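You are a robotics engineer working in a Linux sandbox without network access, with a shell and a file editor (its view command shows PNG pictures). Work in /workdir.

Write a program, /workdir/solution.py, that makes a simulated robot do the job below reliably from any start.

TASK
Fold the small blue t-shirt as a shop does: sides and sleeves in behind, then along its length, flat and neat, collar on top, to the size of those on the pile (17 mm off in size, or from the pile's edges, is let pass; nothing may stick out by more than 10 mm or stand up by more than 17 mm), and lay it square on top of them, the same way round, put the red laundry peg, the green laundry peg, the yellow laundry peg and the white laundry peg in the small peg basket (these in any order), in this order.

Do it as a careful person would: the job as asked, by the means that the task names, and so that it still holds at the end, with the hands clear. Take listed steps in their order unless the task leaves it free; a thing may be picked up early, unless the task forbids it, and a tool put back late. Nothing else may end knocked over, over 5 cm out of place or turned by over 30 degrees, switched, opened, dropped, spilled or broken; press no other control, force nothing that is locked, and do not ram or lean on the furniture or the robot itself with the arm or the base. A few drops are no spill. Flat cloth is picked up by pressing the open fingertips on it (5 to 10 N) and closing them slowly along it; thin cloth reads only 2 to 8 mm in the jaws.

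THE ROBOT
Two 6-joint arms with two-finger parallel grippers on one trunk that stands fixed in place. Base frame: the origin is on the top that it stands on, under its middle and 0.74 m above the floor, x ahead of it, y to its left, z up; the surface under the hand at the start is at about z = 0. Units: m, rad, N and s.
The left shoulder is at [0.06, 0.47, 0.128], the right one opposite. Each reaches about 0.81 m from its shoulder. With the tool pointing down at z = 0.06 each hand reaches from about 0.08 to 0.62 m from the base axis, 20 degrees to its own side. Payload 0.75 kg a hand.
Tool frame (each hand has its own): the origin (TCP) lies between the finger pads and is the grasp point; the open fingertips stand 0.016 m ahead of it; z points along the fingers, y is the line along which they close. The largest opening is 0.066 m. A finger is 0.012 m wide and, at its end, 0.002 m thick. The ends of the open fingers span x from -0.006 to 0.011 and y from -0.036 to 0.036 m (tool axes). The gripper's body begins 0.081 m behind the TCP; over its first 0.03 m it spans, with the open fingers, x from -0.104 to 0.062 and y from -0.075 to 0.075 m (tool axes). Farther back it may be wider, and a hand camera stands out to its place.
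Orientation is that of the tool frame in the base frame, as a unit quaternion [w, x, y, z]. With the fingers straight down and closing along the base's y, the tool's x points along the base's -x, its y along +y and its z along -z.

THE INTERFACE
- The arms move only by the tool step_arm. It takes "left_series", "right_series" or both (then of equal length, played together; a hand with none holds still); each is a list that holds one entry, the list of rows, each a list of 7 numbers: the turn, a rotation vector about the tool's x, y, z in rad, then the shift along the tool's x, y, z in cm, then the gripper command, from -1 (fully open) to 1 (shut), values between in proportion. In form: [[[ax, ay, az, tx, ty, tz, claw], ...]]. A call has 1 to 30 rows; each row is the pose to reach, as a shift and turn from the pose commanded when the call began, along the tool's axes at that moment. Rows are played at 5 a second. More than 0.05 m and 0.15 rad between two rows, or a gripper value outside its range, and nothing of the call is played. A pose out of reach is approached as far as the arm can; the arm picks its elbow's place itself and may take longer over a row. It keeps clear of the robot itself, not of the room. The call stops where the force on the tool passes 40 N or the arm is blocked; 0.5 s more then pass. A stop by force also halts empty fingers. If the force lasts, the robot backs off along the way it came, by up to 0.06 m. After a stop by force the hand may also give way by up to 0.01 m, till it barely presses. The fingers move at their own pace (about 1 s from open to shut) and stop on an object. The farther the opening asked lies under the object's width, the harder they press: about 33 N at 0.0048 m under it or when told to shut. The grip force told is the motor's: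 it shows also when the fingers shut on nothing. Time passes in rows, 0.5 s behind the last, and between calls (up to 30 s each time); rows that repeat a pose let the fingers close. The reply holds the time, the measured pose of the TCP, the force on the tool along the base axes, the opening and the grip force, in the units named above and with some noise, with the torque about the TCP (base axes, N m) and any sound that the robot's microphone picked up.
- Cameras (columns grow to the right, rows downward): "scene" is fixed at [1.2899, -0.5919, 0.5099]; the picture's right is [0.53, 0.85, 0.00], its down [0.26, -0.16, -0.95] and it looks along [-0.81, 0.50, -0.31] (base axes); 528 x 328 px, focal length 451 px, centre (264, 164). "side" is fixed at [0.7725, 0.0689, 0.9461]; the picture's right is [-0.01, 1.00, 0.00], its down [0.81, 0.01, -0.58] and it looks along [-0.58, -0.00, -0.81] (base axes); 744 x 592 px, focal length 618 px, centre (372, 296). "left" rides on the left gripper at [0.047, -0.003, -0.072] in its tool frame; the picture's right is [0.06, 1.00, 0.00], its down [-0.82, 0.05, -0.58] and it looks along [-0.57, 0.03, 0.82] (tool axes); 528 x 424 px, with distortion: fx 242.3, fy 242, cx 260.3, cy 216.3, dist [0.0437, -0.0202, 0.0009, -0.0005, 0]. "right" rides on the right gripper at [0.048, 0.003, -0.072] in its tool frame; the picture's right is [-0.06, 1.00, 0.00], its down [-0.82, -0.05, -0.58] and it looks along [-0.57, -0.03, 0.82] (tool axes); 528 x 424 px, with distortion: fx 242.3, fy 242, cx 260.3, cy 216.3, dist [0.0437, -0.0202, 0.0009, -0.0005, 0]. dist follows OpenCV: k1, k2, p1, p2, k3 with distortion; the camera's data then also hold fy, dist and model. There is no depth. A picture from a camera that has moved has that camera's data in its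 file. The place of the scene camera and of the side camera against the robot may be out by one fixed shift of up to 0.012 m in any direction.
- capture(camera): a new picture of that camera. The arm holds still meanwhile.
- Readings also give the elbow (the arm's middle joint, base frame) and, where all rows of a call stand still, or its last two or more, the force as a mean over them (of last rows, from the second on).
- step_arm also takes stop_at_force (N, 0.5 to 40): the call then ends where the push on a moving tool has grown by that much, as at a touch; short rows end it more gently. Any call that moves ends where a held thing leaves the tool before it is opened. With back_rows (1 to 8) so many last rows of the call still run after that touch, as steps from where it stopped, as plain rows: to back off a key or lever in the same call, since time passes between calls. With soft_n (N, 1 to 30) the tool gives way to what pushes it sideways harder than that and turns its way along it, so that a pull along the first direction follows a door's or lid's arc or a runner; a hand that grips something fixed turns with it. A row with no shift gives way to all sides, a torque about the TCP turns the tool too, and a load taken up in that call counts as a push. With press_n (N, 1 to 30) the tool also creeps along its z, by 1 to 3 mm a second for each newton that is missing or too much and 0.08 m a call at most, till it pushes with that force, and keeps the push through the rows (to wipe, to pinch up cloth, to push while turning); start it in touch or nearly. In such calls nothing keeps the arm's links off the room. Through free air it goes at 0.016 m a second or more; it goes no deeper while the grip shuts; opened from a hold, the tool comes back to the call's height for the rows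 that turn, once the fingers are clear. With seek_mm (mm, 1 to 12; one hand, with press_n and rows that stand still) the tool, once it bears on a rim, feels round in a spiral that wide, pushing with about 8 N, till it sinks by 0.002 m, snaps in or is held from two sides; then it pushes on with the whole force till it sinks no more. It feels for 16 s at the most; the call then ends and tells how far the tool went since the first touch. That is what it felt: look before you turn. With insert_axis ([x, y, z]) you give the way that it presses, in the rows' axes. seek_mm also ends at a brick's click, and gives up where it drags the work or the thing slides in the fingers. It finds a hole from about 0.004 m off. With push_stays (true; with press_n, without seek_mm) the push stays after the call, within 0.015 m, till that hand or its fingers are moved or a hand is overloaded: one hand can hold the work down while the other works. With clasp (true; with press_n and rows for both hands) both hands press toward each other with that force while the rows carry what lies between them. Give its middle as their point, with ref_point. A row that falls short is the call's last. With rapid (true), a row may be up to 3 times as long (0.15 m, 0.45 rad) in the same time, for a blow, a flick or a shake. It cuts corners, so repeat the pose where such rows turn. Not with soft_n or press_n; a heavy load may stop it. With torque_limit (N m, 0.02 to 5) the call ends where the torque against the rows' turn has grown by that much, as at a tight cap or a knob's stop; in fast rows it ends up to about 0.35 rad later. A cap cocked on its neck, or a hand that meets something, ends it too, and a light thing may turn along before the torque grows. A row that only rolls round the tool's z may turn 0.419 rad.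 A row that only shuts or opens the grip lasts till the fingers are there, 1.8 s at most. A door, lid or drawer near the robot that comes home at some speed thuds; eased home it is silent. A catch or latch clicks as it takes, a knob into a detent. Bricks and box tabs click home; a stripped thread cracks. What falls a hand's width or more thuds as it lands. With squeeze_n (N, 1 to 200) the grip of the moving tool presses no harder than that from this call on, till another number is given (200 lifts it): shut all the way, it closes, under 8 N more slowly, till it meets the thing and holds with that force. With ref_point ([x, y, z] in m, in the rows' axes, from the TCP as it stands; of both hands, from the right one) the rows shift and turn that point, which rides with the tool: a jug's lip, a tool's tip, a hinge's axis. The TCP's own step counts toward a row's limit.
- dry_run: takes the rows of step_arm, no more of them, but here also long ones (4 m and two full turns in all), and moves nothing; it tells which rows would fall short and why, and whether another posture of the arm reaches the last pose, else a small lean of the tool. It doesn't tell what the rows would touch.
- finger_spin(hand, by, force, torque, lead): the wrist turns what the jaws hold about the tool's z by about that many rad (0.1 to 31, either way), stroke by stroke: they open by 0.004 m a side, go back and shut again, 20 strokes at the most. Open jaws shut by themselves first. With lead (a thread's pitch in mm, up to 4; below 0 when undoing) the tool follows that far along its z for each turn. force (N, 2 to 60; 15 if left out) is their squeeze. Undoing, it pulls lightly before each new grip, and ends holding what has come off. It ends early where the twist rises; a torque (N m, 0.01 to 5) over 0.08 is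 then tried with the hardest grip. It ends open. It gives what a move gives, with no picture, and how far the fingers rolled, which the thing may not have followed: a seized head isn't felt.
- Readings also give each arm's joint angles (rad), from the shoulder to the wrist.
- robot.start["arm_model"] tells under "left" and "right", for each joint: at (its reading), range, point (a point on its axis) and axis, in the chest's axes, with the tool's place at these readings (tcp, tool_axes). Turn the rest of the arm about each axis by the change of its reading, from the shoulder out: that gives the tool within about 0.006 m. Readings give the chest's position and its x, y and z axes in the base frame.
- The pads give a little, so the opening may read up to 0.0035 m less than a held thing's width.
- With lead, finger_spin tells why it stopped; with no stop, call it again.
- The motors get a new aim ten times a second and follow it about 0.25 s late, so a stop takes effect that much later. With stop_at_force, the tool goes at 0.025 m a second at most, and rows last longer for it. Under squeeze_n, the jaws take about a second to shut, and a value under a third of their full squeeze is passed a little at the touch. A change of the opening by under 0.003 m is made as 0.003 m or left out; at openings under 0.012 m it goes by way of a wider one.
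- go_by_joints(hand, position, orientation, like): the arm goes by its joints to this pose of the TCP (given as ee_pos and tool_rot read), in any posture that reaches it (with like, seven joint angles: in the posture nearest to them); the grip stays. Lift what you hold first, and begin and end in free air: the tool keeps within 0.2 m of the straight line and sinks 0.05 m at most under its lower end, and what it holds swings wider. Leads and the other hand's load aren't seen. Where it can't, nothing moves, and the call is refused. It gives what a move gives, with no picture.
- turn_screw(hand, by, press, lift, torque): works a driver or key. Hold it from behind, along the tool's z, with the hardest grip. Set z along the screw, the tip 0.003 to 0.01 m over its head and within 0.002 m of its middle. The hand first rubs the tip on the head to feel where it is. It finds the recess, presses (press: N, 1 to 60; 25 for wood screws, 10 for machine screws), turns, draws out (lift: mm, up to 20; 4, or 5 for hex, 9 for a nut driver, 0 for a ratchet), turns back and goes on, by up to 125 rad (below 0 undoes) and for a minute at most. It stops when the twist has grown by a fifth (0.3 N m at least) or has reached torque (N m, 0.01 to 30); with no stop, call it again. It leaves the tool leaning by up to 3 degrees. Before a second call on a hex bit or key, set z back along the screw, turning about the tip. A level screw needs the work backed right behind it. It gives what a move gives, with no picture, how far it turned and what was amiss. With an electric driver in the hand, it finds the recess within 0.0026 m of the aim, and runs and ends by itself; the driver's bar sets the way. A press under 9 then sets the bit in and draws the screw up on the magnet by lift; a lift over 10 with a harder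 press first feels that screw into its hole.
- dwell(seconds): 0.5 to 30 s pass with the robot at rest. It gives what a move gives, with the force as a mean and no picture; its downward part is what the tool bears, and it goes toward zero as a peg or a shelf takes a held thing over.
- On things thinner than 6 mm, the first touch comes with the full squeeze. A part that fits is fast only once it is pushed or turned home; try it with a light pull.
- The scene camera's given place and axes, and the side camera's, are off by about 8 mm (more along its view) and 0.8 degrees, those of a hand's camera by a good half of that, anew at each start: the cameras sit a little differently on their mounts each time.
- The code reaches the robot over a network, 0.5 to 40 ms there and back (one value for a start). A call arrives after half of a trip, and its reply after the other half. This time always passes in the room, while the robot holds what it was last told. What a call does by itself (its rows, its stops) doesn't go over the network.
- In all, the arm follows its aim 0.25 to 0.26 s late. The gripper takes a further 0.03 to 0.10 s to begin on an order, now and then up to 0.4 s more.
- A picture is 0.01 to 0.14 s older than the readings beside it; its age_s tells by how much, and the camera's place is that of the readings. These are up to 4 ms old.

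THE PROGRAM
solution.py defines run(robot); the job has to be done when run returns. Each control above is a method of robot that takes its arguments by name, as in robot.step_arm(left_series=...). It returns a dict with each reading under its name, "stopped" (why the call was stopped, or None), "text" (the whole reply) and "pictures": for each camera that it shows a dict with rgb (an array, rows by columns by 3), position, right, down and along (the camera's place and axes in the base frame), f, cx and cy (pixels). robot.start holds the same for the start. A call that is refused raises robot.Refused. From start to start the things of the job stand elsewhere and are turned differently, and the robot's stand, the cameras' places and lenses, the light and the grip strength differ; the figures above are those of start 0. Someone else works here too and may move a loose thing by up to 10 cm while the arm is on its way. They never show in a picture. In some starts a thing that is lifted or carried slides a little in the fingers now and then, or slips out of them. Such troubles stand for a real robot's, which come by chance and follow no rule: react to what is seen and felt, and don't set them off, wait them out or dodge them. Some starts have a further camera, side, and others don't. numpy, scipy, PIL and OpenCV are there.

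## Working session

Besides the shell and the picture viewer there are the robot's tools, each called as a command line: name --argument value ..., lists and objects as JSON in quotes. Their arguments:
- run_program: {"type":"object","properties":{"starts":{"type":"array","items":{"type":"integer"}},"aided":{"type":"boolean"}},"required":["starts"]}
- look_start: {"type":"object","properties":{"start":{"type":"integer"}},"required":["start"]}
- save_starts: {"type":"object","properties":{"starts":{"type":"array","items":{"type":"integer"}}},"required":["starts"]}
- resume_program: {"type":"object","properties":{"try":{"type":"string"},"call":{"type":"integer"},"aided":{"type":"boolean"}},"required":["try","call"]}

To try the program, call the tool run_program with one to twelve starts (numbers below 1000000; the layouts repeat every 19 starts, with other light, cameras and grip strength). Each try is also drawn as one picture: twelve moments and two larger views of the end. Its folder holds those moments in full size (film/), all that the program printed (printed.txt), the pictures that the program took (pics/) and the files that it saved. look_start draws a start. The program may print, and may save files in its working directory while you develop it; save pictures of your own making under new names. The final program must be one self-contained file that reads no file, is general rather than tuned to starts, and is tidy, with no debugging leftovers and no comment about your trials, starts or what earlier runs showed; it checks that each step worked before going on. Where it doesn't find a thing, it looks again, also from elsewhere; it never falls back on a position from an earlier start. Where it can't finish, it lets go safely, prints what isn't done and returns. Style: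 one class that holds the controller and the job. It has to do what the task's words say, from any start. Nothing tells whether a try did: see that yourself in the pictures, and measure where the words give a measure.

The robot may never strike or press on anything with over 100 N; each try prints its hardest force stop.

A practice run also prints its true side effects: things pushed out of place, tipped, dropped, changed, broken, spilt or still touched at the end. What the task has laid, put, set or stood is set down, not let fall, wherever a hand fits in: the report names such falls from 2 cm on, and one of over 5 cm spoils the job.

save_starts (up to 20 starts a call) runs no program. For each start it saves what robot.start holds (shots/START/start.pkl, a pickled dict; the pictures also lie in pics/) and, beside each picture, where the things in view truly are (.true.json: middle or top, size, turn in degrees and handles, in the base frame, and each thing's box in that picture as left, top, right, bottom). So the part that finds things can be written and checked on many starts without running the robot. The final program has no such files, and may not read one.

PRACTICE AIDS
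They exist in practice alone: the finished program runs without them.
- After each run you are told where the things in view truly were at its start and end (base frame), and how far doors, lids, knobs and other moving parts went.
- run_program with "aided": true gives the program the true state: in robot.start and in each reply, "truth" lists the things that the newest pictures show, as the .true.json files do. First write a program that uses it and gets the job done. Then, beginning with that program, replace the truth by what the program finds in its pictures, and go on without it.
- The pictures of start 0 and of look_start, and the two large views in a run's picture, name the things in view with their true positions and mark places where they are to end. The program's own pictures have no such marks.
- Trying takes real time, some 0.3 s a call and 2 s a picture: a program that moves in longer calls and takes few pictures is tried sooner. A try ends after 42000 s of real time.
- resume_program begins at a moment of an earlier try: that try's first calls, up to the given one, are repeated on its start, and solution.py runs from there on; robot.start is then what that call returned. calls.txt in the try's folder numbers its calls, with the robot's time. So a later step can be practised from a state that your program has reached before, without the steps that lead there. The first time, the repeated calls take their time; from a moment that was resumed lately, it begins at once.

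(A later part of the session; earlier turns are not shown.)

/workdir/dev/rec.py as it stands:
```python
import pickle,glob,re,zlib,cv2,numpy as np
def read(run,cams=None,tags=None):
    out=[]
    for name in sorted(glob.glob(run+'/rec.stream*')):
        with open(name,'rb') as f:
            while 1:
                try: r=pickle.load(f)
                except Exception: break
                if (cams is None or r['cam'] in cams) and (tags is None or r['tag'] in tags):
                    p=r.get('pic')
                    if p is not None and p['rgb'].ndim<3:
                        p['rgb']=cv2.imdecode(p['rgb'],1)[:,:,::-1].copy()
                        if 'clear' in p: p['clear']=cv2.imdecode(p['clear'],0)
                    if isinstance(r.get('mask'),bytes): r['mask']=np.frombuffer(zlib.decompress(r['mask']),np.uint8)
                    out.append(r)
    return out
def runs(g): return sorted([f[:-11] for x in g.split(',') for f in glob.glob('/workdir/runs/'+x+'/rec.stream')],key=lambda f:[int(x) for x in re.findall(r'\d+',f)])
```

```bash
cd /workdir; cat dev/parts/b_vis.py
```

```text
# ------------------------------------------------------------------ cameras

def project(view, points):
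    """Pixel coordinates of points; those behind or far beside the camera land outside."""
    c = (points - view["position"].astype(np.float32)) @ view["axes"].astype(np.float32)
    x, y = (c[..., i] / np.maximum(c[..., 2], 1e-3) for i in (0, 1))
    k1, k2, p1, p2, k3 = map(float, view["dist"])
    r2 = np.minimum(x * x + y * y, 2.5)
    gain = 1 + r2 * (k1 + r2 * (k2 + r2 * k3))
    u = x * gain + 2 * p1 * x * y + p2 * (r2 + 2 * x * x)
    v = y * gain + p1 * (r2 + 2 * y * y) + 2 * p2 * x * y
    return np.stack([view["cx"] - 0.5 + view["f"] * u, view["cy"] - 0.5 + view["fy"] * v], -1).astype(np.float32)


def grid(xs, ys, z):
    x, y = np.meshgrid(xs.astype(np.float32), ys.astype(np.float32), indexing="ij")
    return np.stack([x, y, np.full_like(x, z)], -1)


def top_view(view, z=0.0, xs=MAP_X, ys=MAP_Y):
    """A picture laid on the plane at height z, and the cells of it that the fingers leave clear."""
    uv = project(view, grid(xs, ys, z))
    return cv2.remap(view["rgb"], uv, None, cv2.INTER_LINEAR), cv2.remap(view["clear"], uv, None, cv2.INTER_LINEAR) > 250


def mosaic(views, z):
    """One top view from many, each cell from the views that are nearest to it."""
    points, total, weight = grid(MAP_X, MAP_Y, z), 0.0, 1e-12
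    for view in views:
        picture, seen = top_view(view, z)
        ray = view["position"].astype(np.float32) - points
        w = seen * (0.4 * ray[..., 2] / (ray ** 2).sum(-1)) ** 6
        total, weight = total + w[..., None] * picture, weight + w
    return np.where(weight[..., None] > 1e-9, total / weight[..., None], WOOD).astype(np.uint8)


def place_of(rows, cols):
    """Table coordinates of cells of the top view."""
    return np.stack([MAP_X[0] + CELL * np.asarray(rows), MAP_Y[0] + CELL * np.asarray(cols)], -1)


def points_of(mask):
    return place_of(*np.nonzero(mask))


def value_at(image, xy):
    cells = (np.asarray(xy) - (MAP_X[0], MAP_Y[0])) / CELL
    return ndimage.map_coordinates(image, np.moveaxis(cells, -1, 0), order=1, mode="nearest")


def disc(radius):
    n = 2 * max(int(round(radius / CELL)), 1) + 1
    return cv2.getStructuringElement(cv2.MORPH_ELLIPSE, (n, n))


def grown(mask, radius):
    """A mask widened by a radius, or narrowed by a negative one."""
    return (cv2.dilate if radius > 0 else cv2.erode)(mask.astype(np.uint8), disc(abs(radius))) > 0


def largest(mask):
    count, labels, stats, _ = cv2.connectedComponentsWithStats(mask.astype(np.uint8))
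    return labels == 1 + np.argmax(stats[1:, cv2.CC_STAT_AREA]) if count > 1 else mask


def near(xy, radius):
    return (MAP_X[:, None] - xy[0]) ** 2 + (MAP_Y - xy[1]) ** 2 < radius ** 2


# ------------------------------------------------------------------- colour

def chroma(rgb, blur=0.0):
    """Red and blue against green, as logarithms; the light's strength drops out of them."""
    rgb = np.asarray(rgb, np.float32)
    light = np.log((cv2.GaussianBlur(rgb, (0, 0), blur) if blur else rgb) + 3)
    return light[..., [0, 2]] - light[..., 1:2]


def is_wood(rgb):
    return (np.linalg.norm(chroma(rgb, 1.5) - chroma(WOOD), axis=-1) < 0.13) & (rgb[..., 0] > 35)


def is_blue(rgb):
    """The blue shirt, with the red of its print."""
    red, blue = np.moveaxis(chroma(rgb, 1.0), -1, 0)
    return (red < 0) & grown(grown((red < -0.15) & (blue > -0.2), -0.003), 0.009) | grown(grown((red > 0.65) & (blue > -0.15), -0.003), 0.006)


def is_yellow(rgb):
    red, blue = np.moveaxis(chroma(rgb, 1.0), -1, 0)
    return grown(grown((red + blue < -0.35) & (red > -0.1) & (rgb[..., 0] > 110), -0.004), 0.004)


def is_cloth(rgb):
    return is_blue(rgb) | is_yellow(rgb)


def texture(rgb):
    """A picture's fine pattern, with even contrast."""
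    light = np.log(rgb.astype(np.float32) + 8)
    fine = cv2.GaussianBlur(light, (0, 0), 0.7) - cv2.GaussianBlur(light, (0, 0), 4)
    return fine / np.sqrt(cv2.GaussianBlur((fine * fine).sum(-1), (0, 0), 4) + 1e-4)[..., None]


def table_pixels(view):
    picture, seen = top_view(view, 0, np.arange(0.08, 0.46, 0.006), np.arange(-0.5, 0.6, 0.006))
    return picture[seen].astype(np.float32)


def colour_cast(views):
    """The gains that give the table, the commonest colour in one camera's views, its own colour."""
    pixels = np.vstack([table_pixels(view) for view in views])
    tints = chroma(pixels)
    common = np.median(tints, 0)
    for radius in (0.3, 0.2, 0.1, 0.1):
        close = np.linalg.norm(tints - common, axis=1) < radius
        common = np.median(tints[close], 0)
    return WOOD / np.median(pixels[close], 0)


def balanced(view, gains):
    """The view with colour cast and exposure evened out."""
    pixels = table_pixels(view) * gains
    wood = pixels[np.linalg.norm(chroma(pixels) - chroma(WOOD), axis=1) < 0.12]
    exposure = WOOD[1] / np.median(wood[:, 1]) if len(wood) > 100 else 1
    return dict(view, rgb=np.clip(view["rgb"] * gains * exposure, 0, 255).astype(np.uint8))


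def clear_of_fingers(views):
    """The part of a hand camera's picture that the open fingers do not hide."""
    light = np.percentile([view["rgb"].max(2) for view in views], 70, axis=0)
    fingers = cv2.morphologyEx((light < 0.62 * np.percentile(light, 75)).astype(np.uint8), cv2.MORPH_OPEN, np.ones((3, 3)))
    return 255 * (cv2.dilate(fingers, np.ones((9, 9))) == 0).astype(np.uint8)


# -------------------------------------------------------------- calibration

def table_features(view):
    """Keypoints of a view's top view: where they seem to lie, their descriptors,
    and whether they are on bare table."""
    picture, seen = top_view(view)
    bare = grown(is_wood(picture), -0.012)
    grey = cv2.cvtColor(picture, cv2.COLOR_RGB2GRAY)
    sift = cv2.SIFT_create(contrastThreshold=0.008, edgeThreshold=12)
    found = {(round(k.pt[0]), round(k.pt[1])): k for k in sift.detect(grey, grown(seen, -0.009).astype(np.uint8)) if k.size > 2.5}
    best = sorted(found.values(), key=lambda k: -k.response)[:900]
    keys, marks = sift.compute(grey, [cv2.KeyPoint(*k.pt, k.size, 0, k.response, k.octave) for k in best])
    if marks is None:
        return np.zeros((0, 2)), np.zeros((0, 128)), np.zeros(0, bool)
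    cols, rows = np.array([k.pt for k in keys]).T - 0.25
    marks = np.sqrt(marks / np.maximum(marks.sum(1, keepdims=True), 1))
    return place_of(rows, cols), marks, bare[rows.astype(int), cols.astype(int)]


def match_views(views, gate):
    """Spots seen in two views: (view, view, on bare table) and the two camera-frame rays."""
    features = [table_features(v) for v in views]
    rays = [(np.c_[xy, np.zeros(len(xy))] - v["position"]) @ v["axes"] for v, (xy, *_) in zip(views, features)]
    pairs, seen = [], []
    for i, (xy_i, marks_i, bare) in enumerate(features):
        for j, (xy_j, marks_j, _) in enumerate(features[:i]):
            if min(len(xy_i), len(xy_j)) < 5:
                continue
            alike = marks_i @ marks_j.T * (np.linalg.norm(xy_i[:, None] - xy_j, axis=2) < gate)
            a, b = np.arange(len(xy_i)), alike.argmax(1)
            second, first = np.sort(alike, 1)[:, -2:].T
            good = (alike.argmax(0)[b] == a) & (first > 0.88) & (1 - first < 0.6 * (1 - second))
            spread = {tuple(np.floor(xy_i[k] / 0.025)): k for k in a[good][np.argsort(first[good])]}
            if len(spread) >= 4:
                pairs += [(i, j, bare[k]) for k in spread.values()]
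                seen += [(unit(rays[i][k]), unit(rays[j][b[k]])) for k in spread.values()]
    return np.array(pairs), np.array(seen)


def fit_arms(views, pairs, rays, start, scales):
    """Joint offsets and camera mount errors (12 numbers an arm) that make the views agree."""
    prior = np.tile([0.025, 0.025, 0.025, 0.07, 0.04, 0.05] + [0.004] * 3 + [0.007] * 3, 2)
    own = {h: [i for i, v in enumerate(views) if v["hand"] == h] for h in HANDS}
    q = np.array([v["joints"] for v in views])
    lens = np.array([v["lens"] for v in views])
    mount = np.array([v["mount"] for v in views])
    i, j, bare = pairs.T

    def sight_lines(x):
        centre, axes = np.zeros((len(views), 3)), np.zeros((len(views), 3, 3))
        for h, e in zip(HANDS, x.reshape(2, 12)):
            p, rot = pose_of(h, q[own[h]] + e[:6])
            centre[own[h]] = p + rot.apply(lens[own[h]] + e[6:9])
            axes[own[h]] = (rot * Rot.from_rotvec(e[9:])).as_matrix() @ mount[own[h]]
        a, b = np.einsum("nij,nj->ni", axes[i], rays[:, 0]), np.einsum("nij,nj->ni", axes[j], rays[:, 1])
        return centre[i], a, centre[j], b

    def misfit(x, flat):
        ca, a, cb, b = sight_lines(x)
        base = ca - cb
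        lever = np.sqrt((np.cross(a, base) ** 2 + np.cross(b, base) ** 2).sum(1) + 1e-12)
        skew = (np.cross(a, b) * base).sum(1) / lever
        on_table = ca - a * ca[:, 2:] / a[:, 2:] - cb
        slip = on_table / np.linalg.norm(on_table, axis=1, keepdims=True) - b
        return np.r_[skew / 0.003, slip[flat, :2].ravel() / 0.005]

    x = start.copy()
    for scale in scales:
        ca, a, cb, b = sight_lines(x)
        gap = np.linalg.norm(ca - a * ca[:, 2:] / a[:, 2:] - cb + b * cb[:, 2:] / b[:, 2:], axis=1)
        flat = np.flatnonzero((gap < 0.002 * scale) & (bare > 0))
        r = misfit(x, flat)
        jac = np.stack([(misfit(x + 1e-6 * e, flat) - r) / 1e-6 for e in np.eye(24)], 1)
        w = 0.1 / (1 + (r / scale) ** 2)
        x -= np.linalg.solve(jac.T @ (jac * w[:, None]) + np.diag(prior ** -2), jac.T @ (w * r) + x / prior ** 2)
    return x, float(np.median(np.abs(misfit(x, flat)[:len(pairs)])))


# ----------------------------------------------------------- finding things

def front_edge(picture):
    """The x at which the table ends."""
    table = largest(grown(is_wood(picture), -0.003))[:, abs(MAP_Y) < 0.3]
    return float(np.median(MAP_X[len(MAP_X) - 1 - np.argmax(table[::-1], 0)])) + 0.003


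def silhouette(views, z, test, region):
    """The largest patch in a region that passes a colour test in every view that sees it."""
    mask, known = region.copy(), False
    for view in views:
        picture, seen = top_view(view, z)
        mask &= ndimage.binary_fill_holes(test(picture) & seen) | ~seen
        known = known | seen
    return ndimage.binary_fill_holes(largest(grown(grown(mask & known, 0.004), -0.004)))


def area(mask):
    return mask.sum() * CELL ** 2


def narrowed(low, high):
    """The shirt's outline with what lies beyond two lines along it folded in."""
    corners = np.vstack([SHIRT, SHIRT[:1]])
    edge = np.vstack([np.linspace(a, b, 2 + int(np.linalg.norm(b - a) / 0.002))[:-1] for a, b in zip(corners, corners[1:])])
    kept = edge[(edge[:, 1] >= low) & (edge[:, 1] <= high)]
    corners = np.vstack([kept, kept[:1]])
    along = np.r_[0, np.cumsum(np.linalg.norm(np.diff(corners, axis=0), axis=1))]
    return np.stack([np.interp(np.arange(0, along[-1], 0.008), along, corners[:, i]) for i in (0, 1)], 1)


OUTLINE, HALF_FOLDED = narrowed(-1, 1), narrowed(-0.095, 1)
BODY, OPEN_SIDE = abs(OUTLINE[:, 1]) < 0.159, HALF_FOLDED[:, 1] > -0.06
# The pairs of corners that the shirt can be spread by, each with the edge that joins them.
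HOLDS = [(SHIRT[[0, -1]], OUTLINE[:, 0] < 0.002),
         (SHIRT[[0, 3]], (OUTLINE[:, 1] > 0.157) & (OUTLINE[:, 0] < 0.336)),
         (SHIRT[[-1, -4]], (OUTLINE[:, 1] < -0.157) & (OUTLINE[:, 0] < 0.336))]


def fit_outline(mask, outline, firm, front_edge, mirrors=(1,)):
    """The frame in which most of an outline, above all its firm part, lies on a mask's edge, and
    how far each of its points misses that edge (NaN beyond the table, where cloth hangs down)."""
    step, half, middle = 3 * CELL, 66, np.array([SHIRT_LENGTH / 2, 0])
    coarse = cv2.blur(np.where(MAP_X[:, None] > front_edge, 0.5, mask).astype(np.float32), (3, 3))[::3, ::3]
    found = []
    for mirror in mirrors:
        for angle in range(0, 360, 5):
            shape = np.zeros((2 * half + 1, 2 * half + 1), np.float32)
            corners = on(frame_of((0, 0), angle, mirror), *(outline - middle).T) / step + half
            cv2.fillPoly(shape, [np.round(16 * corners[:, ::-1]).astype(np.int32)], 1, shift=4)
            inner, outer = shape - cv2.erode(shape, disc(3 * CELL)), cv2.dilate(shape, disc(3 * CELL)) - shape
            kernel = inner / inner.sum() - outer / outer.sum() + 0.3 * shape / shape.sum()
            _, score, _, (col, row) = cv2.minMaxLoc(cv2.filter2D(coarse, -1, kernel, borderType=cv2.BORDER_CONSTANT))
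            found.append((score, *place_of(3 * row, 3 * col), angle, mirror))
    *pose, mirror = max(found)[1:]
    distance = CELL * (ndimage.distance_transform_edt(~mask) - ndimage.distance_transform_edt(mask))

    def misses(pose):
        return value_at(distance, on(frame_of(pose[:2], pose[2], mirror), *(outline - middle).T))

    pose = np.array(pose)
    on_table = on(frame_of(pose[:2], pose[2], mirror), *(outline - middle).T)[:, 0] < front_edge - 0.005
    for scale in (0.012, 0.008, 0.005, 0.004, 0.004, 0.004):
        miss = misses(pose)
        slope = np.stack([(misses(pose + d) - misses(pose - d)) / (2 * d.sum()) for d in np.diag([0.002, 0.002, 0.5])], 1)
        weight = on_table * np.where(firm, 1, 0.3) / (1 + (miss / scale) ** 2)
        pose -= np.linalg.lstsq(slope * weight[:, None], miss * weight, rcond=None)[0]
    frame = frame_of(pose[:2], pose[2], mirror)
    frame[2] = on(frame, *-middle)
    return frame, np.where(on_table, misses(pose), np.nan)


def agreement(misses, part=True, tolerance=0.009):
    """The share of a part of a fitted outline that lies on the cloth's edge."""
    chosen = misses[part & ~np.isnan(misses)]
    return float(np.mean(abs(chosen) < tolerance)) if len(chosen) else 0.0


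def half_folded(mask, front_edge, leeway=1.0):
    """The frame of a shirt that lies flat with its near side folded over, or None."""
    frame, misses = fit_outline(mask, HALF_FOLDED, OPEN_SIDE, front_edge, (1, -1))
    fold = misses[(HALF_FOLDED[:, 1] < -0.087) & (abs(HALF_FOLDED[:, 0] - 0.19) < 0.17)]
    flat = agreement(misses, OPEN_SIDE, 0.012 * leeway) > 0.78 and frame[1][0] > 0.8
    return frame if flat and abs(fold).max() < 0.022 * leeway and np.ptp(fold) < 0.028 * leeway else None


def edge_toward(points, start, way, band=0.004):
    """Where the cloth ends on the line from a point along a direction."""
    s, t = local(frame_of(start, heading(way)), points).T
    if not (abs(t) < band).any():
        raise Hitch("the cloth is not where it was expected")
    return start + unit(way) * s[abs(t) < band].max()


def tip_toward(points, way):
    """The cloth's farthest tip in a direction, and the way it points."""
    tip = points[np.argsort(points @ way)[-12:]].mean(0)
    return tip, unit(tip - points[np.linalg.norm(points - tip, axis=1) < 0.045].mean(0))


def bluntness(points, tip):
    """The share of a circle round a tip that the cloth fills."""
    return (np.linalg.norm(points - tip, axis=1) < 0.045).sum() * CELL ** 2 / (np.pi * 0.045 ** 2)


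def front_tips(points):
    """The tips that have hung free while the cloth was laid out, the sharpest and foremost first."""
    tips = [tip_toward(points, way) for way in direction(np.arange(-70, 71, 10))]
    tips = [(tip, side) for tip, side in tips if tip[0] > points[:, 0].min() + 0.13]
    return sorted(tips, key=lambda found: 0.4 * bluntness(points, found[0]) - found[0][0])


def free_corners(frame, misses, points):
    """The holds whose two corners are seen lying free: their marks, tips and the ways these point.
    Cloth that has been stretched lies askew, so the corners may be well off the fitted outline."""
    middle = on(frame, SHIRT_LENGTH / 2, 0)
    for marks, edge in HOLDS:
        places, sleeved = on(frame, *marks.T), marks[1, 0] > 0
        close = [points[np.linalg.norm(points - place, axis=1) < 0.11] for place in places]
        telling = np.linalg.norm(OUTLINE - marks[1], axis=1) < 0.11 if sleeved else edge
        if min(map(len, close)) < 150 or agreement(misses, telling, 0.02) < 0.75 or agreement(misses, edge, 0.04) < 0.7:
            continue
        tips, sides = np.array([tip_toward(c, unit(place - middle)) for c, place in zip(close, places)]).transpose(1, 0, 2)
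        length = np.linalg.norm(tips[0] - tips[1]) / np.linalg.norm(marks[0] - marks[1])
        if np.linalg.norm(tips - places, axis=1).max() < 0.09 and max(bluntness(points, tip) for tip in tips) < 0.42 and 0.88 < length < 1.08:
            yield marks, tips, sides


def box_of(points, angle, leeway=45):
    """The tightest rectangle round points that heads about along an angle:
    a frame at its middle, and its length and width."""
    def limits(turn):
        return np.percentile(local(frame_of((0, 0), turn), points[::3]), [1, 99], axis=0)

    angle = min(angle + np.arange(-leeway, leeway + 0.1, 0.5), key=lambda turn: np.prod(np.diff(limits(turn), axis=0)))
    frame = frame_of((0, 0), angle)
    low, high = np.percentile(local(frame, points), [0.05, 99.95], axis=0)
    return frame_of(on(frame, *(low + high) / 2), angle), high - low + CELL


def rectangle_of(points, angle):
    """Like `box_of`, for something nearly square: it heads along the line midway between its sides."""
    frame, size = box_of(points, angle)
    along = np.linspace(-0.3, 0.4, 15) * size[0]
    sides = [[edge_toward(points, on(frame, s, 0), out) for s in along] for out in (frame[1], -frame[1])]
    slope = np.polyfit(*local(frame, np.mean(sides, 0)).T, 1)[0]
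    return box_of(points, heading(frame[0]) + np.degrees(slope), 0)


def print_on(views, mask, z):
    """The places inside a mask that show the red and orange of a shirt's print."""
    picture = mosaic(views, z)
    return points_of((chroma(picture, 1.0)[..., 0] > 0.2) & (picture[..., 0] > 120) & ~is_wood(picture) & grown(mask, -0.008))


def relief(views, middle, floor):
    """Heights of the top view's cells round a spot, found by where the views agree."""
    rows, cols = (np.flatnonzero(abs(axis - c) < 0.16) for axis, c in zip((MAP_X, MAP_Y), middle))
    levels, misfits = floor + np.arange(-0.003, 0.06, 0.0015), []
    for z in levels:
        pictures, seen = zip(*(top_view(view, z, MAP_X[rows], MAP_Y[cols]) for view in views))
        grain, seen = np.array([texture(p) for p in pictures]), np.array([grown(s, -0.008) for s in seen])[..., None]
        count = seen.sum(0)
        scatter = ((grain - (grain * seen).sum(0) / np.maximum(count, 1)) ** 2 * seen).sum(0) / np.maximum(count - 1, 1)
        misfits.append(cv2.GaussianBlur(np.where(count[..., 0] > 1, scatter.sum(-1), 1), (0, 0), 4))
    heights = np.full((len(MAP_X), len(MAP_Y)), np.nan)
    best = levels[cv2.medianBlur(np.argmin(misfits, 0).astype(np.uint8), 9)]
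    sure = (np.min(misfits, 0) < 0.45) & (best - ndimage.minimum_filter(best, 7) < 0.008)
    heights[np.ix_(rows, cols)] = np.where(sure, best, np.nan)
    return heights


def measure_packet(views, mask, floor, angle):
    """Measure the folded shirt in a mask, which heads about along an angle."""
    points = points_of(mask)
    frame, size = rectangle_of(points, angle)
    sticks_out = 0
    for out, half in ((frame[0], size[1] / 2), (frame[1], size[0] / 2), (-frame[1], size[0] / 2)):
        edge = [edge_toward(points, frame[2] + f * half * rotated(out, 90), out) @ out for f in np.linspace(-0.6, 0.6, 13)]
        sticks_out = max(sticks_out, (points @ out).max() - np.median(edge))
    heights = np.where(grown(mask, -0.012), relief(views, frame[2], floor), np.nan)
    printed = local(frame, print_on(views, mask, floor + 0.025))
    return Packet(frame, size, heights, sticks_out, len(printed) > 200 and printed[:, 0].mean() > 0)


def faults_of(packet, pile=None):
    """What is amiss with a folded shirt, and with the way it lies on a pile; empty if nothing is."""
    off = 0 if pile is None else abs(local(pile, corners(packet.frame, packet.size)) - corners(frame_of((0, 0), 0), PILE_SIZE)).max()
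    checks = {"it is not of the pile's size": (abs(packet.size - PILE_SIZE) > MOST_OFF).any(),
              "something sticks out": packet.sticks_out > MOST_OUT,
              "something stands up": np.nanmax(packet.heights) - np.nanmedian(packet.heights) > MOST_UP,
              "its front is not on top": not packet.print_up,
              "it is not square on the pile": off > MOST_OFF}
    return ", ".join(fault for fault, found in checks.items() if found)


def find_peg(picture, colour, region, ground=WOOD):
    """Middle and heading of the bar of a peg's colour that stands out best in a region, or None."""
    tint, own = chroma(picture, 0.7) - chroma(ground), np.array(PEG_COLOURS[colour]) - chroma(ground)
    share = tint @ own / (own @ own)
    alike = np.clip(2 * share - 0.4, 0, 1) * (np.linalg.norm(tint - share[..., None] * own, axis=-1) < 0.06 + 0.3 * share * np.linalg.norm(own))
    alike *= picture.max(-1) > (135 if colour == "white" else 50)
    coarse, best = cv2.blur(alike.astype(np.float32), (2, 2))[::2, ::2], (0.22, None)
    offsets = 2 * CELL * np.stack(np.mgrid[-20:21, -20:21], -1)
    for angle in range(0, 180, 10):
        s, t = np.moveaxis(abs(local(frame_of((0, 0), angle), offsets)), -1, 0)
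        bar = (s < PEG_LENGTH / 2) & (t < PEG_WIDTH / 2)
        around = (s < PEG_LENGTH / 2 + 0.018) & (t < 0.03) & ((s > PEG_LENGTH / 2 + 0.006) | (t > 0.015))
        score = cv2.filter2D(coarse, -1, (bar / bar.sum() - 2.5 * around / around.sum()).astype(np.float32))
        _, top, _, (col, row) = cv2.minMaxLoc(score * region[::2, ::2])
        if top > best[0]:
            best = top, frame_of(place_of(2 * row, 2 * col), angle)
    if best[1] is None:
        return None
    points = points_of(alike > 0.4)
    points = points[(abs(local(best[1], points)) < (PEG_LENGTH / 2 + 0.012, 0.017)).all(1)]
    axis = np.linalg.eigh(np.cov(points.T))[1][:, 1]
    along = (points - points.mean(0)) @ axis
    return points.mean(0) + axis * np.percentile(along, [1, 99]).mean(), heading(axis)


def find_basket(picture, region):
    """The middle of the wicker basket's rim in a top view at the rim's height, or None."""
    red, blue = np.moveaxis(chroma(picture, 1.5) - chroma(WOOD), -1, 0)
    wicker = np.clip(-blue / 0.2, 0, 1) * (abs(red) < 0.2) * ~grown(is_yellow(picture) & (picture[..., 0] > 190), 0.01)
    radius = np.hypot(*np.mgrid[-28:29, -28:29]) * 3 * CELL
    inner, outer = (radius > 0.06) & (radius < BASKET_RADIUS), (radius > BASKET_RADIUS + 0.005) & (radius < 0.12)
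    score = cv2.filter2D(wicker[::3, ::3].astype(np.float32), -1, inner / inner.sum() - outer / outer.sum())
    _, top, _, (col, row) = cv2.minMaxLoc(score * region[::3, ::3])
    if top < 0.4:
        return None
    middle, rays, radii = place_of(3 * row, 3 * col), direction(np.arange(0, 360, 5)), np.arange(0.07, 0.116, 0.001)
    for _ in range(2):
        profile = value_at(wicker, middle + radii[:, None, None] * rays)
        rim = radii[np.argmin(ndimage.gaussian_filter1d(profile, 2, axis=0, order=1), 0)]
        good = abs(rim - np.median(rim)) < 0.01
        middle = middle + np.linalg.lstsq(np.c_[rays, np.ones(len(rays))][good], rim[good], rcond=None)[0][:2]
    return middle
```

```bash
cd /workdir; cat dev/devx.py; ls runs | tail -14; cat dev/t39.py
```

```text
"""development wrapper: logging, recording, truth"""
import zlib,sys,os,re,time,pickle,traceback
sys.path.insert(0,'/workdir/dev')
import core
from core import *
np.set_printoptions(precision=3,suppress=True,linewidth=200)
def mm(v): return str(np.round(np.asarray(v,float)*1000).astype(int).tolist()).replace(', ',',')
SNAP_AFTER=('lay_out','hang_out','fold_second_side','turn_strip','fold_length','lay_on_pile','fetch_pile','return_pile','smooth','clear_pile','make_room','stow_pegs','let_go','square_up')
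TRACE=SNAP_AFTER+('calibrate','locate_pile','move_basket','clear_pegs','locate_pegs','pick_peg','set_peg_down','spread_shirt','next_hold','fold_line_hold','see_strip','see_packet','pinch','locate_basket','push_pile')
class Dev(ShirtFolder):
    def __init__(s,robot):
        s.out=sys.stdout; sys.stdout=open('log.txt','w',buffering=1); s.f=open('rec.stream','wb')
        s.T={}; s.n=0; s.count={}; s.side='side' in robot.start.get('pictures',{}); s.t0=time.time(); s.story=[]
        m=re.search(r'(\d+)_start(\d+)',os.getcwd()); s.runno,s.start=int(m.group(1)),int(m.group(2))
        if 'left_ee_pos' not in robot.start: robot.start.update(robot.dwell(seconds=.5)); s.n+=1
        s.note(robot.start); s.T0=dict(s.T); super().__init__(robot)
        for name in TRACE:
            if hasattr(s,name): setattr(s,name,s.traced(name,getattr(s,name)))
    def traced(s,name,f):
        def g(*a,**k):
            s.count[name]=i=s.count.get(name,0)+1
            if name not in('locate_basket',): print(f'>> {name}{i} t={s.reading.get("clock")} real={time.time()-s.t0:.0f} #{s.n}', s.brief(a) if name not in('next_hold','hang_out') else '')
            try: r=f(*a,**k)
            except Exception as e:
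                print(f'!! {name}{i}: {type(e).__name__} {e}')
                if not getattr(e,'told',0): s.story.append(f'!{name}:{e}'); e.told=1; s.snap(f'x{len(s.story)}')
                raise
            if name=='locate_pile':
                y=s.T.get('folded yellow t-shirt'); print('<< pile',s.brief(s.pile),y and (mm(y['centre']),y['yaw']-90))
            if r is not None and name!='locate_basket': print(f'<< {name}{i}',s.brief(r))
            if name=='next_hold': s.story.append(r[0])
            if name in SNAP_AFTER:
                if name not in('lay_out','hang_out','let_go'): s.story.append(name[:4])
                s.snap(f'{name}{i}')
            return r
        g.__name__=name
        return g
    def brief(s,x):
        if isinstance(x,Packet): return f'P{s.brief(x.frame)} {mm(x.size)} {s.brief(x.heights)} out{x.sticks_out*1000:.0f} {x.print_up}'
        if isinstance(x,dict): return '{'+' '.join(f'{k}:{s.brief(v)}' for k,v in x.items())+'}'
        if isinstance(x,(tuple,list)): return '('+' '.join(map(s.brief,x))+')'
        if isinstance(x,Rot): y,l=attitude(x); return f'yaw{y:.0f}lean{np.round(l).astype(int).tolist()}'
        if isinstance(x,np.ndarray) and x.shape==(len(MAP_X),len(MAP_Y)) and x.dtype!=bool: return 'heights'+mm(np.nanpercentile(x,[10,50,90,99,100]))
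        if callable(x): return x.__name__
        if isinstance(x,np.ndarray): return f'frame{mm(x[2])}@{heading(x[0]):.1f}' if x.shape==(3,2) else mm(x) if x.size<8 else f'array{x.shape}'
        if isinstance(x,float): return f'{x:.3f}'
        return str(x)
    def note(s,r):
        for t in r.get('truth',[]) or []:
            if 'centre' in t: s.T[t['name']]=t
    cap=1e9; scoop=False
    def lay_on_pile(s,*a):
        s.scoop=True
        try: return super().lay_on_pile(*a)
        finally: s.scoop=False
    def check_grip(s,*hands):
        if s.scoop:
            s.count['G']=i=s.count.get('G',0)+1
            for h in HANDS: s.put(cam='hand',tag=f'G{i}{h[0]}',pic=s.placed(s.capture(h)))
        super().check_grip(*hands)
    def call(s,name,**k):
        if time.time()-s.t0>s.cap: s.story.append('CAP'); raise TimeoutError
        t=time.time(); r=super().call(name,**k); s.note(r); s.n+=1
        if name!='capture':
            print('#%d'%s.n,name[:4],'t',r.get('clock'),'r%.0f'%(time.time()-t),r['stopped'] or '','OOR' if 'out of reach' in r['text'] else '',' '.join(a for a in k if 'series' not in a and name=='step_arm'),
              *[f"| {h[0]} {mm(s.pose(h)[0])} e{mm(s.pose(h)[0]-s.aim[h][0])} F{r[h+'_ft_force']} w{r[h+'_gripper_width']*1000:.1f}".replace(', ',',') for h in HANDS if h+'_series' in k], r.get('sound') or '')
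            if r['stopped'] or 'out of reach' in r['text']: print('TEXT',r['text'][:400].replace('\n',' '))
        return r
    def put(s,**d):
        if 'pic' in d:
            p=d['pic']=dict(d['pic']); p['rgb']=cv2.imencode('.jpg',p['rgb'][:,:,::-1],[cv2.IMWRITE_JPEG_QUALITY,93,cv2.IMWRITE_JPEG_SAMPLING_FACTOR,cv2.IMWRITE_JPEG_SAMPLING_FACTOR_444])[1]
            if 'clear' in p: p['clear']=cv2.imencode('.png',p['clear'])[1]
        if 'mask' in d: d['mask']=zlib.compress(d['mask'].tobytes())
        if s.f.tell()>35e6: s.f.close(); s.part+=1; s.f=open(f'rec.stream{s.part}','wb')
        pickle.dump(dict(d,n=s.n,truth=dict(s.T)),s.f); s.f.flush()
    part=0
    def calibrate(s):
        super().calibrate(); pickle.dump(s.state(),open('state.pkl','wb'))
    def look(s,h):
        v=super().look(h); s.put(cam='view',tag=str(s.n),pic=v); return v
    def see_shirt(s,*a,**k):
        views,mask=super().see_shirt(*a,**k); s.count['see']=i=s.count.get('see',0)+1
        s.put(cam='mask',tag=f'see{i}',mask=np.packbits(mask),views=len(views)); print(f'see{i} #{s.n} area {area(mask):.4f}'); s.snap(f'see{i}',quiet=True); return views,mask
    def snap(s,tag,quiet=False):
        c='side' if s.side else 'scene'
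        s.put(cam='side',tag=tag,pic=s.call('capture',camera=c)['pictures'][c])
        t=s.T.get('small blue t-shirt')
        if not quiet: print('#%d'%s.n,'SNAP',tag,'' if not t else f"c{mm(t['centre'])} top{t.get('top_z')} open{t.get('lies_open')} oc{mm(t.get('own_corners',0))} n{t.get('neck')}".replace(', ',','))
    def inspect(s,spot,z,*a):
        if a: return super().inspect(spot,z,*a)
        floor=z>.04; s.count['insp']=i=s.count.get('insp',0)+1; tag=('stack' if floor else 'packet')+str(i)
        s.put(cam='mark',tag=tag); v=super().inspect(spot,z); s.put(cam='mark',tag='end'); s.snap(tag,quiet=True); s.measure(tag,floor); return v
    def measure(s,tag,floor):
        t=s.T.get('small blue t-shirt'); y=s.T.get('folded yellow t-shirt'); c=s.T.get('folded cream t-shirt')
        if not t: return
        if y and floor:
            f=frame_of(y['centre'][:2],y['yaw']-90); print('ONPILE',tag,mm(local(f,np.array(t['corners'])[:,:2])),'neck',mm(local(f,np.array(t['neck'][:2]))),'top',t['top_z'],'yellow',y['centre'],y['yaw'],'cream',c and (mm(local(f,np.array(c['centre'][:2]))),c['yaw']-y['yaw']))
        else: print('CORNERS',tag,mm(t['corners']),'top',t['top_z'])
    def attempt(s,step,*a,**k):
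        if step.__name__=='fold_and_stack':
            f=step
            def fold_and_stack():
                s.story.append('|')
                try: f()
                except Spoilt as e:
                    if not getattr(e,'told',0): s.story.append(f'!{e}'); e.told=1
                    raise
            step=fold_and_stack
        return super().attempt(step,*a,**k)
    def state(s): return {k:getattr(s,k) for k in('errors','friction','sag','gains','clear','front','pile','middle_y','collar','basket','basket_home','table','pile_home')}
    def restore(s,run):
        for k,v in pickle.load(open('/workdir/runs/'+run+'/state.pkl','rb')).items(): setattr(s,k,v)
        s.aim={h:s.pose(h) for h in HANDS}
    def go(s,f):
        try: f()
        except Exception: traceback.print_exc(file=sys.stdout)
        finally:
            s.put(cam='state',tag='state',state=s.state()); s.f.close(); pickle.dump(s.state(),open('state.pkl','wb'))
            print(' '.join(x[:34] for x in s.story)[-330:],f't={s.reading.get("clock")} real={time.time()-s.t0:.0f}',file=s.out)
033_start96
033_start97
034_start100
034_start101
034_start102
034_start103
034_start104
034_start105
034_start106
034_start107
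034_start108
034_start109
034_start98
034_start99
# t39.py run : pile pushes with slab offsets
import sys,re,pickle,glob; sys.path.insert(0,'/workdir/dev')
from core import *
import rec as REC
for run in REC.runs(sys.argv[1]):
    T={}
    for name in sorted(glob.glob(run+'/rec.stream*')):
      with open(name,'rb') as f:
        while 1:
            try: r=pickle.load(f)
            except Exception: break
            T[r['n']]=r['truth']
    L=open(run+'/log.txt').read().split('\n'); n=0; out=[]; cur=None
    for l in L:
        m=re.match(r'#(\d+)',l)
        if m: n=int(m[1])
        if l.startswith('>> push_pile'): cur=[l.split()[-2]]
        elif cur is not None and m and 'step' in l and 'rapid' not in l:
            k=re.search(r'\| (\w) \[(.*?)\] e\[(.*?)\] F\[(.*?)\]',l); cur.append((k[1],eval(k[2]),eval(k[3]),eval(k[4]),'stop' in l))
        elif l.startswith('<< pile') and cur:
            t=T[min(k for k in T if k>=n)]; y,c=t.get('folded yellow t-shirt'),t.get('folded cream t-shirt')
            o=np.round(1000*local(frame_of(y['centre'][:2],y['yaw']-90),np.array(c['centre'][:2]))).astype(int).tolist() if y and c else None
            out.append(f"  {cur[0][:6]:6} {cur[1][0]} z "+' '.join(f"{q[1][2]}{'S' if q[4] else ''}({q[3][2]:.0f})" for q in cur[1:] if q[1][2]<60)+f" -> {l.split()[2][5:]} cream{o}".replace(', ',',')); cur=None
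    print(run[-3:]); print('\n'.join(out[int(sys.argv[2]):int(sys.argv[3])]))
```

```bash
cd /workdir; sed -n 325,352p runs/034_start106/log.txt | cut -c1-260
```

```text
#305 step t 495.8 r1   rapid | l [269,203,442] e[-1,3,2] F[-4.6,3.9,-9.9] w66.0 | r [270,-199,440] e[0,1,0] F[-3.7,-4.1,-9.1] w66.0 
see15 #307 area 0.0743
<< see_strip1 (frame[200,-226]@90.6 array(33026, 2))
#309 step t 498.1 r2   rapid | l [215,184,189] e[19,7,94] F[0.4,0.4,4.9] w24.6 | r [219,-185,192] e[19,-8,97] F[1.0,0.2,4.6] w23.7 
#310 step t 499.2 r1   rapid | l [195,176,96] e[-1,-1,1] F[1.0,0.8,4.9] w24.6 | r [202,-179,96] e[2,-1,1] F[1.1,2.1,3.7] w23.7 
#311 step t 500.6 r1    | l [196,179,30] e[0,0,0] F[-0.3,-0.2,5.6] w24.6 | r [201,-180,31] e[1,0,1] F[1.5,0.5,4.5] w23.7 
#312 step t 501.5 r4    | l [198,179,2] e[1,0,2] F[-0.4,0.5,12.3] w24.4 | r [200,-179,2] e[0,1,2] F[-1.5,0.5,11.5] w23.7 
#313 step t 507.2 r118   press_n | l [479,3,5] e[3,3,5] F[6.1,-3.5,12.8] w23.5 | r [119,1,2] e[3,1,2] F[0.3,-13.5,9.6] w23.9 
#314 step t 508.6 r18    | l [472,3,74] e[-4,3,-16] F[1.9,-1.3,-7.2] w23.7 | r [116,-1,77] e[0,-1,-13] F[0.3,-0.8,-6.2] w23.7 
#315 go_b t 509.4 r1    
#316 go_b t 510.2 r1    
>> see_strip2 t=510.2 real=3946 #316 ()
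#317 step t 512.4 r2   rapid | l [374,100,264] e[104,-100,-176] F[10.2,-9.7,4.1] w65.8 | r [188,-91,265] e[-82,109,-175] F[3.1,10.9,5.5] w66.0 
#318 step t 514.9 r2   rapid | l [268,201,441] e[-2,1,1] F[0.3,-2.0,-5.0] w65.8 | r [271,-201,441] e[1,-1,1] F[-0.2,2.4,-6.6] w66.0 
see16 #320 area 0.0746
<< see_strip2 (frame[76,-2]@2.0 array(33172, 2))
<< turn_strip1 frame[76,-2]@2.0
#322 SNAP turn_strip1 c[296,2,7] top0.027 open0.5 oc[[69,-20,8],[78,36,12],[401,-64,10],[401,74,17]] n[0.493,0.005,0.002]
#323 step t 517.4 r2   rapid | l [368,159,263] e[-34,19,63] F[-8.8,6.3,-5.2] w65.8 | r [370,-142,263] e[-40,-22,63] F[-9.3,-4.9,-5.3] w66.0 
#324 step t 518.5 r1   rapid | l [405,142,198] e[3,2,-2] F[-10.7,6.4,-4.5] w65.8 | r [409,-120,198] e[-1,0,-2] F[-10.6,-6.8,-4.9] w66.0 
>> pinch14 t=518.5 real=3954 #324 ({left:([466,82,0] yaw-88lean[1, -28] [0,0]) right:([470,-58,0] yaw92lean[-1, 28] [0,0])} 0.036)
#325 step t 519.5 r1   rapid | l [466,120,83] e[2,7,-4] F[-10.9,6.3,-0.2] w35.7 | r [468,-88,81] e[-4,1,-6] F[-12.0,-8.8,-0.6] w36.1 
#326 step t 520.9 r3    | l [464,84,25] e[-1,2,-5] F[-11.3,8.3,3.3] w35.7 | r [468,-60,25] e[-2,-1,-5] F[-10.7,-8.9,1.4] w36.1 
#327 step t 521.8 r8    | l [467,79,8] e[2,-2,8] F[2.3,0.3,10.0] w35.7 | r [471,-57,5] e[1,2,5] F[2.8,2.2,7.8] w36.1 
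#328 step t 525.1 r53    | l [465,78,10] e[0,-3,-2] F[3.0,-2.2,-5.1] w3.2 | r [471,-57,6] e[1,1,-6] F[-3.8,-3.2,-4.2] w0.0 
!! pinch14: Hitch the fingers are empty
#329 SNAP x19 c[310,2,7] top0.027 open0.5 oc[[84,-23,8],[92,33,12],[416,-63,10],[414,73,17]] n[0.505,0.015,0.002]
!! fold_length1: Hitch the fingers are empty
```

```bash
cd /workdir; python dev/t39.py '034_start98' 0 30; python dev/t39.py '034_start107' 0 14;  python dev/t39.py '034_start101' 0 30
```

```text
t98
  [0,-10 l z 35(6) 5(5) 2(6) 2(12) 6(-8) 5(-3) 4(-3) 6(2) -> [372,319]@3.1 cream[-14,-3]
  [0,-10 l z 35(4) 5(6) 2(9) 4(-8) 3(-0) 5(-5) 6(3) -> [374,236]@2.2 cream[-13,-2]
  [1000, l z 35(6) 6(6) 3(5) 3(21) 8(-10) 7(3) 5(3) 5(2) -> [434,237]@0.9 cream[-11,-1]
  [0,-10 l z 34(5) 6(5) 2(5) 2(12) 4(-8) 5(-1) 6(2) 2(2) -> [435,77]@2.9 cream[-13,-2]
  [0,-10 l z 33(5) 5(5) 2(8) 2(10) 3(-7) 5(2) 4(1) 2(-0) -> [437,-3]@2.3 cream[-12,-2]
  [0,100 r z 33(5) 6(8) 6(11) 6(-5) 6(2) 9(1) 8(2) -> [430,79]@14.6 cream[-12,-4]
  [0,100 r z 30(4) 6(5) 6(11) 6(-5) 9(0) 8(-1) 8(0) -> [419,174]@-3.4 cream[-10,1]
  [0,100 r z 26(1) 7(4) 6(6) 8(-4) 11(-1) 8(-0) 14(4) -> [422,223]@-4.6 cream[-10,2]
  [0,100 l z 21(-1) 4(2) 2(2) 2(8) 4(-5) 5(-3) 6(-3) 8(-2) -> [423,258]@-3.0 cream[-11,1]
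  [0,100 l z 21(-1) 5(2) 4(1) 4(3) 4(3) 17(-4) 6(-2) 6(-2) 13(0) -> [407,347]@21.3 cream[-11,0]
  [0,100 l z 24(-2) 10(4) 14(-6) 12(-2) 10(-3) 19(2) -> [398,436]@-3.9 cream[-9,-12]
  [0,-10 l z 33(5) 5(5) 2(6) 2(11) 4(-6) 2(-3) 4(-4) 8(2) -> [381,359]@-21.7 cream[-7,-1]
  [0,-10 l z 33(5) 5(4) 2(7) 2(11) 5(-8) 5(-3) 4(-4) 8(-3) -> [367,280]@1.2 cream[-12,-1]
  [0,100 l z 24(-3) 10(5) 12(-7) 12(-3) 10(-3) 21(6) -> [372,408]@-2.2 cream[-5,-67]
  [0,100 l z 34(5) 22(39) 23(9) 23(14) 23S(3) -> [372,408]@-2.2 cream[-5,-67]
  [0,100 l z 32(5) 23(36) 23(7) 23(13) 23(28) -> [372,411]@-2.0 cream[-6,-67]
  [0,100 l z 33(4) 23S(4) -> [372,410]@-2.1 cream[-6,-67]
107
  [0,-10 l z 34(4) 5(7) 5(12) 7(-8) 6(-4) 7(-4) 9(-4) -> [324,364]@3.4 cream[-14,-1]
  [0,-10 l z 35(6) 6(12) 9(-9) 8(-3) 8(-4) 9(2) -> [328,236]@3.0 cream[-14,-3]
  [1000, l z 35(5) 5(6) 4(20) 8(-9) 8(4) 6(3) 7(4) -> [437,239]@1.1 cream[-12,-1]
  [0,-10 l z 33(5) 6(7) 6(12) 7(-7) 8(0) 8(-1) 8(2) -> [439,80]@3.2 cream[-13,-3]
  [0,-10 l z 33(4) 6(6) 6(11) 6(-6) 8(3) 9(2) 7(1) -> [442,-2]@3.7 cream[-13,-3]
  [0,100 r z 31(4) 5(4) 4(10) 6(-5) 8(0) 6(2) 6(1) -> [428,87]@15.8 cream[-13,-4]
  [0,100 r z 30(5) 4(4) 4(9) 4(-4) 6(-1) 7(1) 7(1) -> [416,179]@-1.5 cream[-12,3]
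  [0,100 r z 29(-1) 6(4) 7(-3) 9(-1) 9(-0) 13(3) -> [416,233]@-2.3 cream[-11,2]
  [0,100 l z 17(-2) 5(2) 5(3) 9(-7) 9(-2) 7(-3) 24(7) -> [398,353]@23.5 cream[-27,-70]
  [0,100 l z 24(-2) 23(26) 25(-1) 24(9) 24(18) -> [394,360]@23.1 cream[-26,-70]
  [0,100 l z 24(-1) 23(28) 23(3) 24(8) 24(19) -> [392,365]@22.8 cream[-26,-69]
  [0,100 l z 24(-2) 23(29) 24(-1) 24(8) 24(20) -> [389,372]@22.5 cream[-25,-68]
  [0,100 l z 25(-2) 23(30) 24(-1) 24(8) 24(21) -> [386,379]@22.1 cream[-25,-69]
  [0,100 l z 27(-1) 23(34) 23(7) 24(10) 25S(-0) -> [384,382]@21.9 cream[-25,-69]
101
  [0,-10 l z 30(4) 3(4) 2(10) 4(-8) 2(-3) 5(-4) 10(-2) -> [284,412]@2.9 cream[-11,-3]
  [0,-10 l z 35(5) 5(10) 8(-8) 8(-3) 8(-3) 7(3) -> [287,251]@1.4 cream[-10,-1]
  [1000, l z 35(6) 5(9) 5(15) 10(-10) 10(4) 6(6) 7(2) -> [438,252]@0.5 cream[-9,-1]
  [0,-10 l z 33(5) 5(5) 5(13) 6(-9) 8(0) 8(0) 5(1) -> [438,93]@1.9 cream[-11,-1]
  [0,-10 l z 34(5) 5(13) 5(-7) 7(1) 9(2) 6(2) -> [438,4]@2.1 cream[-11,-1]
  [0,100 r z 31(5) 5(6) 5(11) 5(-4) 8(1) 8(1) 7(2) -> [428,90]@15.4 cream[-11,-3]
  [0,100 r z 28(3) 7(4) 4(8) 10(-6) 9(2) 7(0) 4(3) -> [418,179]@-2.1 cream[-10,1]
  [0,100 r z 28(2) 5(4) 4(8) 4(-4) 7(-0) 8(-0) 16(5) -> [420,233]@-2.6 cream[-9,2]
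  [0,100 l z 19(-0) 4(3) 2(8) 3(-7) 5(-4) 6(-4) 23(7) -> [398,348]@20.8 cream[-11,-11]
  [0,100 l z 24(-2) 11(5) 14(-6) 11(-3) 10(-2) 18(-1) -> [361,439]@25.0 cream[-9,-8]
  [0,100 l z 32(4) 2(7) 2(13) 4(-6) 3(-3) 5(-3) 8(-3) -> [341,536]@0.2 cream[-11,-7]
  [0,100 l z 35(5) 5(8) 5(16) 8(-8) 7(-3) 8(-3) 9(-3) -> [346,579]@-9.0 cream[-10,-5]
  [0,-10 l z 31(5) 4(5) 3(12) 5(-7) 3(-2) 5(-3) 7(-2) -> [338,546]@-17.2 cream[-10,7]
  [0,100 l z 35(6) 5(6) 5(17) 11(-9) 9(-0) 7(6) 7(-3) -> [353,577]@-30.1 cream[-7,-3]
  [0,-10 l z 26(-2) 9(5) 11(-7) 11(-3) 10(-2) 13(-2) -> [345,559]@-24.8 cream[-8,-2]
  [-1000 l z 24(-1) 9(5) 13(-7) 11(-2) 10(-3) 15(-2) -> [323,569]@-25.3 cream[0,-2]
```

```bash
cd /workdir; grep -n "!!" runs/034_start108/log.txt | cut -c1-120; n=$(grep -n "!! smooth" runs/034_start108/log.txt | head -1 | cut -d: -f1); sed -n $((n-16)),$((n+3))p runs/034_start108/log.txt | cut -c1-300
```

```text
560:!! smooth2: Hitch the move ended early (out of reach)
579:!! pinch21: Hitch the fingers are empty
581:!! hang_out5: Hitch the fingers are empty
824:!! smooth3: TimeoutError 
#524 step t 809.3 r1   rapid | l [101,-33,283] e[1,-1,-4] F[-4.0,11.9,-6.1] w65.5 
#526 step t 810.6 r1   rapid | l [163,-94,282] e[0,-1,-6] F[-6.8,14.2,-7.2] w65.5 
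CORNERS packet4 [[283,75,14],[76,87,20],[69,-56,42],[272,-88,9]] top 0.058
<< see_packet4 Pframe[177,4]@-3.8 [230,175] heights[21,30,39,51,54] out2 True
#529 step t 814.1 r3   rapid | l [101,-57,118] e[7,-5,14] F[-2.4,23.9,-5.2] w23.7 
#530 step t 814.9 r1   rapid | l [92,-51,98] e[-2,2,-7] F[-1.2,11.7,0.0] w23.7 
#531 step t 816.2 r8    | l [93,-35,29] e[0,0,-13] F[1.9,-25.9,-1.3] w23.7 
#532 step t 817.1 r12    | l [94,-33,14] e[1,2,2] F[-0.2,-10.4,1.8] w23.7 
#533 step t 817.8 r12    | l [94,-34,12] e[1,2,2] F[0.3,-8.8,2.6] w23.7 
#534 step t 818.5 r11    | l [94,-34,12] e[1,1,3] F[0.1,-7.4,2.6] w23.7 
#535 step t 819.2 r10    | l [94,-35,11] e[1,1,4] F[1.5,-6.1,3.7] w23.7 
#536 step t 820.4 r16    | l [94,-35,11] e[1,1,4] F[0.7,-5.8,3.9] w23.7 
#537 step t 821.5 r13    | l [93,-36,76] e[0,0,-1] F[0.1,-1.4,-5.6] w23.7 
#538 step t 822.2 r5  OOR rapid | l [94,-47,111] e[-98,-33,4] F[0.6,17.4,-1.7] w23.7 
TEXT clock: 822.2 left_ee_pos: [0.0927, -0.0469, 0.126] left_tool_rot: [-0.104, 0.727, 0.672, 0.095] left_ft_force: [0.6, 17.4, -1.7] left_wrist_torque: [-0.12, 0.04, -0.03] left_gripper_width: 0.0237 left_gripper_force: 0.0 left_joint angles: [1.513, 0.983, 0.0, 0.344, -0.016, 2.098, -0.143] left_e
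#539 go_b t 823.0 r1    
!! smooth2: Hitch the move ended early (out of reach)
#540 SNAP x26 c[179,3,15] top0.048 open0.26 oc[[111,-15,15],[110,23,7],[127,-50,19],[174,27,9]] n[0.06,0.003,0.015]
fold_and_stack: the move ended early (out of reach)
>> let_go2 t=823.0 real=6808 #540 ()
```

```bash
cd /workdir; for r in runs/034_start*; do echo $r $(grep -c ">> pinch" $r/log.txt) $(grep -c "!! pinch" $r/log.txt); done; grep -h "!! " runs/034_start*/log.txt | sed 's/[0-9]*:/:/' | sort | uniq -c | sort -rn | cut -c1-150
```

```text
runs/034_start100 8 0
runs/034_start101 8 0
runs/034_start102 9 2
runs/034_start103 35 5
runs/034_start104 8 0
runs/034_start105 7 0
runs/034_start106 35 7
runs/034_start107 19 1
runs/034_start108 33 1
runs/034_start109 8 0
runs/034_start98 8 0
runs/034_start99 13 1
     17 !! pinch: Hitch the fingers are empty
     11 !! return_pile: Hitch the move ended early (stopped in row 3 (left hand): the force on the tool passed its limit at 40 N (the readings are fro
     11 !! push_pile: Hitch the move ended early (stopped in row 3 (left hand): the force on the tool passed its limit at 40 N (the readings are from 
      9 !! return_pile: Hitch the fingertips are too high to push the whole pile
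      9 !! push_pile: Hitch the fingertips are too high to push the whole pile
      5 !! return_pile: Hitch the move ended early (stopped in row 2 (left hand): the force on the tool passed its limit at 43 N (the readings are fro
      5 !! push_pile: Hitch the move ended early (stopped in row 2 (left hand): the force on the tool passed its limit at 43 N (the readings are from 
      5 !! fold_length: Hitch the fingers are empty
      4 !! hang_out: Hitch the fingers are empty
      2 !! return_pile: Hitch the move ended early (stopped in row 2 (left hand): the force on the tool passed its limit at 46 N (the readings are fro
      2 !! return_pile: Hitch the move ended early (stopped in row 2 (left hand): the force on the tool passed its limit at 44 N (the readings are fro
      2 !! return_pile: Hitch the move ended early (stopped in row 2 (left hand): the force on the tool passed its limit at 42 N (the readings are fro
      2 !! push_pile: Hitch the move ended early (stopped in row 2 (left hand): the force on the tool passed its limit at 46 N (the readings are from 
      2 !! push_pile: Hitch the move ended early (stopped in row 2 (left hand): the force on the tool passed its limit at 44 N (the readings are from 
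      2 !! push_pile: Hitch the move ended early (stopped in row 2 (left hand): the force on the tool passed its limit at 42 N (the readings are from 
      1 !! spread_shirt: TimeoutError 
      1 !! smooth: TimeoutError 
      1 !! smooth: Hitch the move ended early (out of reach)
      1 !! return_pile: Hitch the move ended early (stopped in row 2 (left hand): the force on the tool passed its limit at 47 N (the readings are fro
      1 !! push_pile: Hitch the move ended early (stopped in row 2 (left hand): the force on the tool passed its limit at 47 N (the readings are from 
      1 !! lay_out: TimeoutError 
      1 !! lay_on_pile: TimeoutError 
      1 !! hang_out: Hitch the move ended early (stopped in row 30 (right hand): the held thing left the tool; the commanded pose is now the measured 
```

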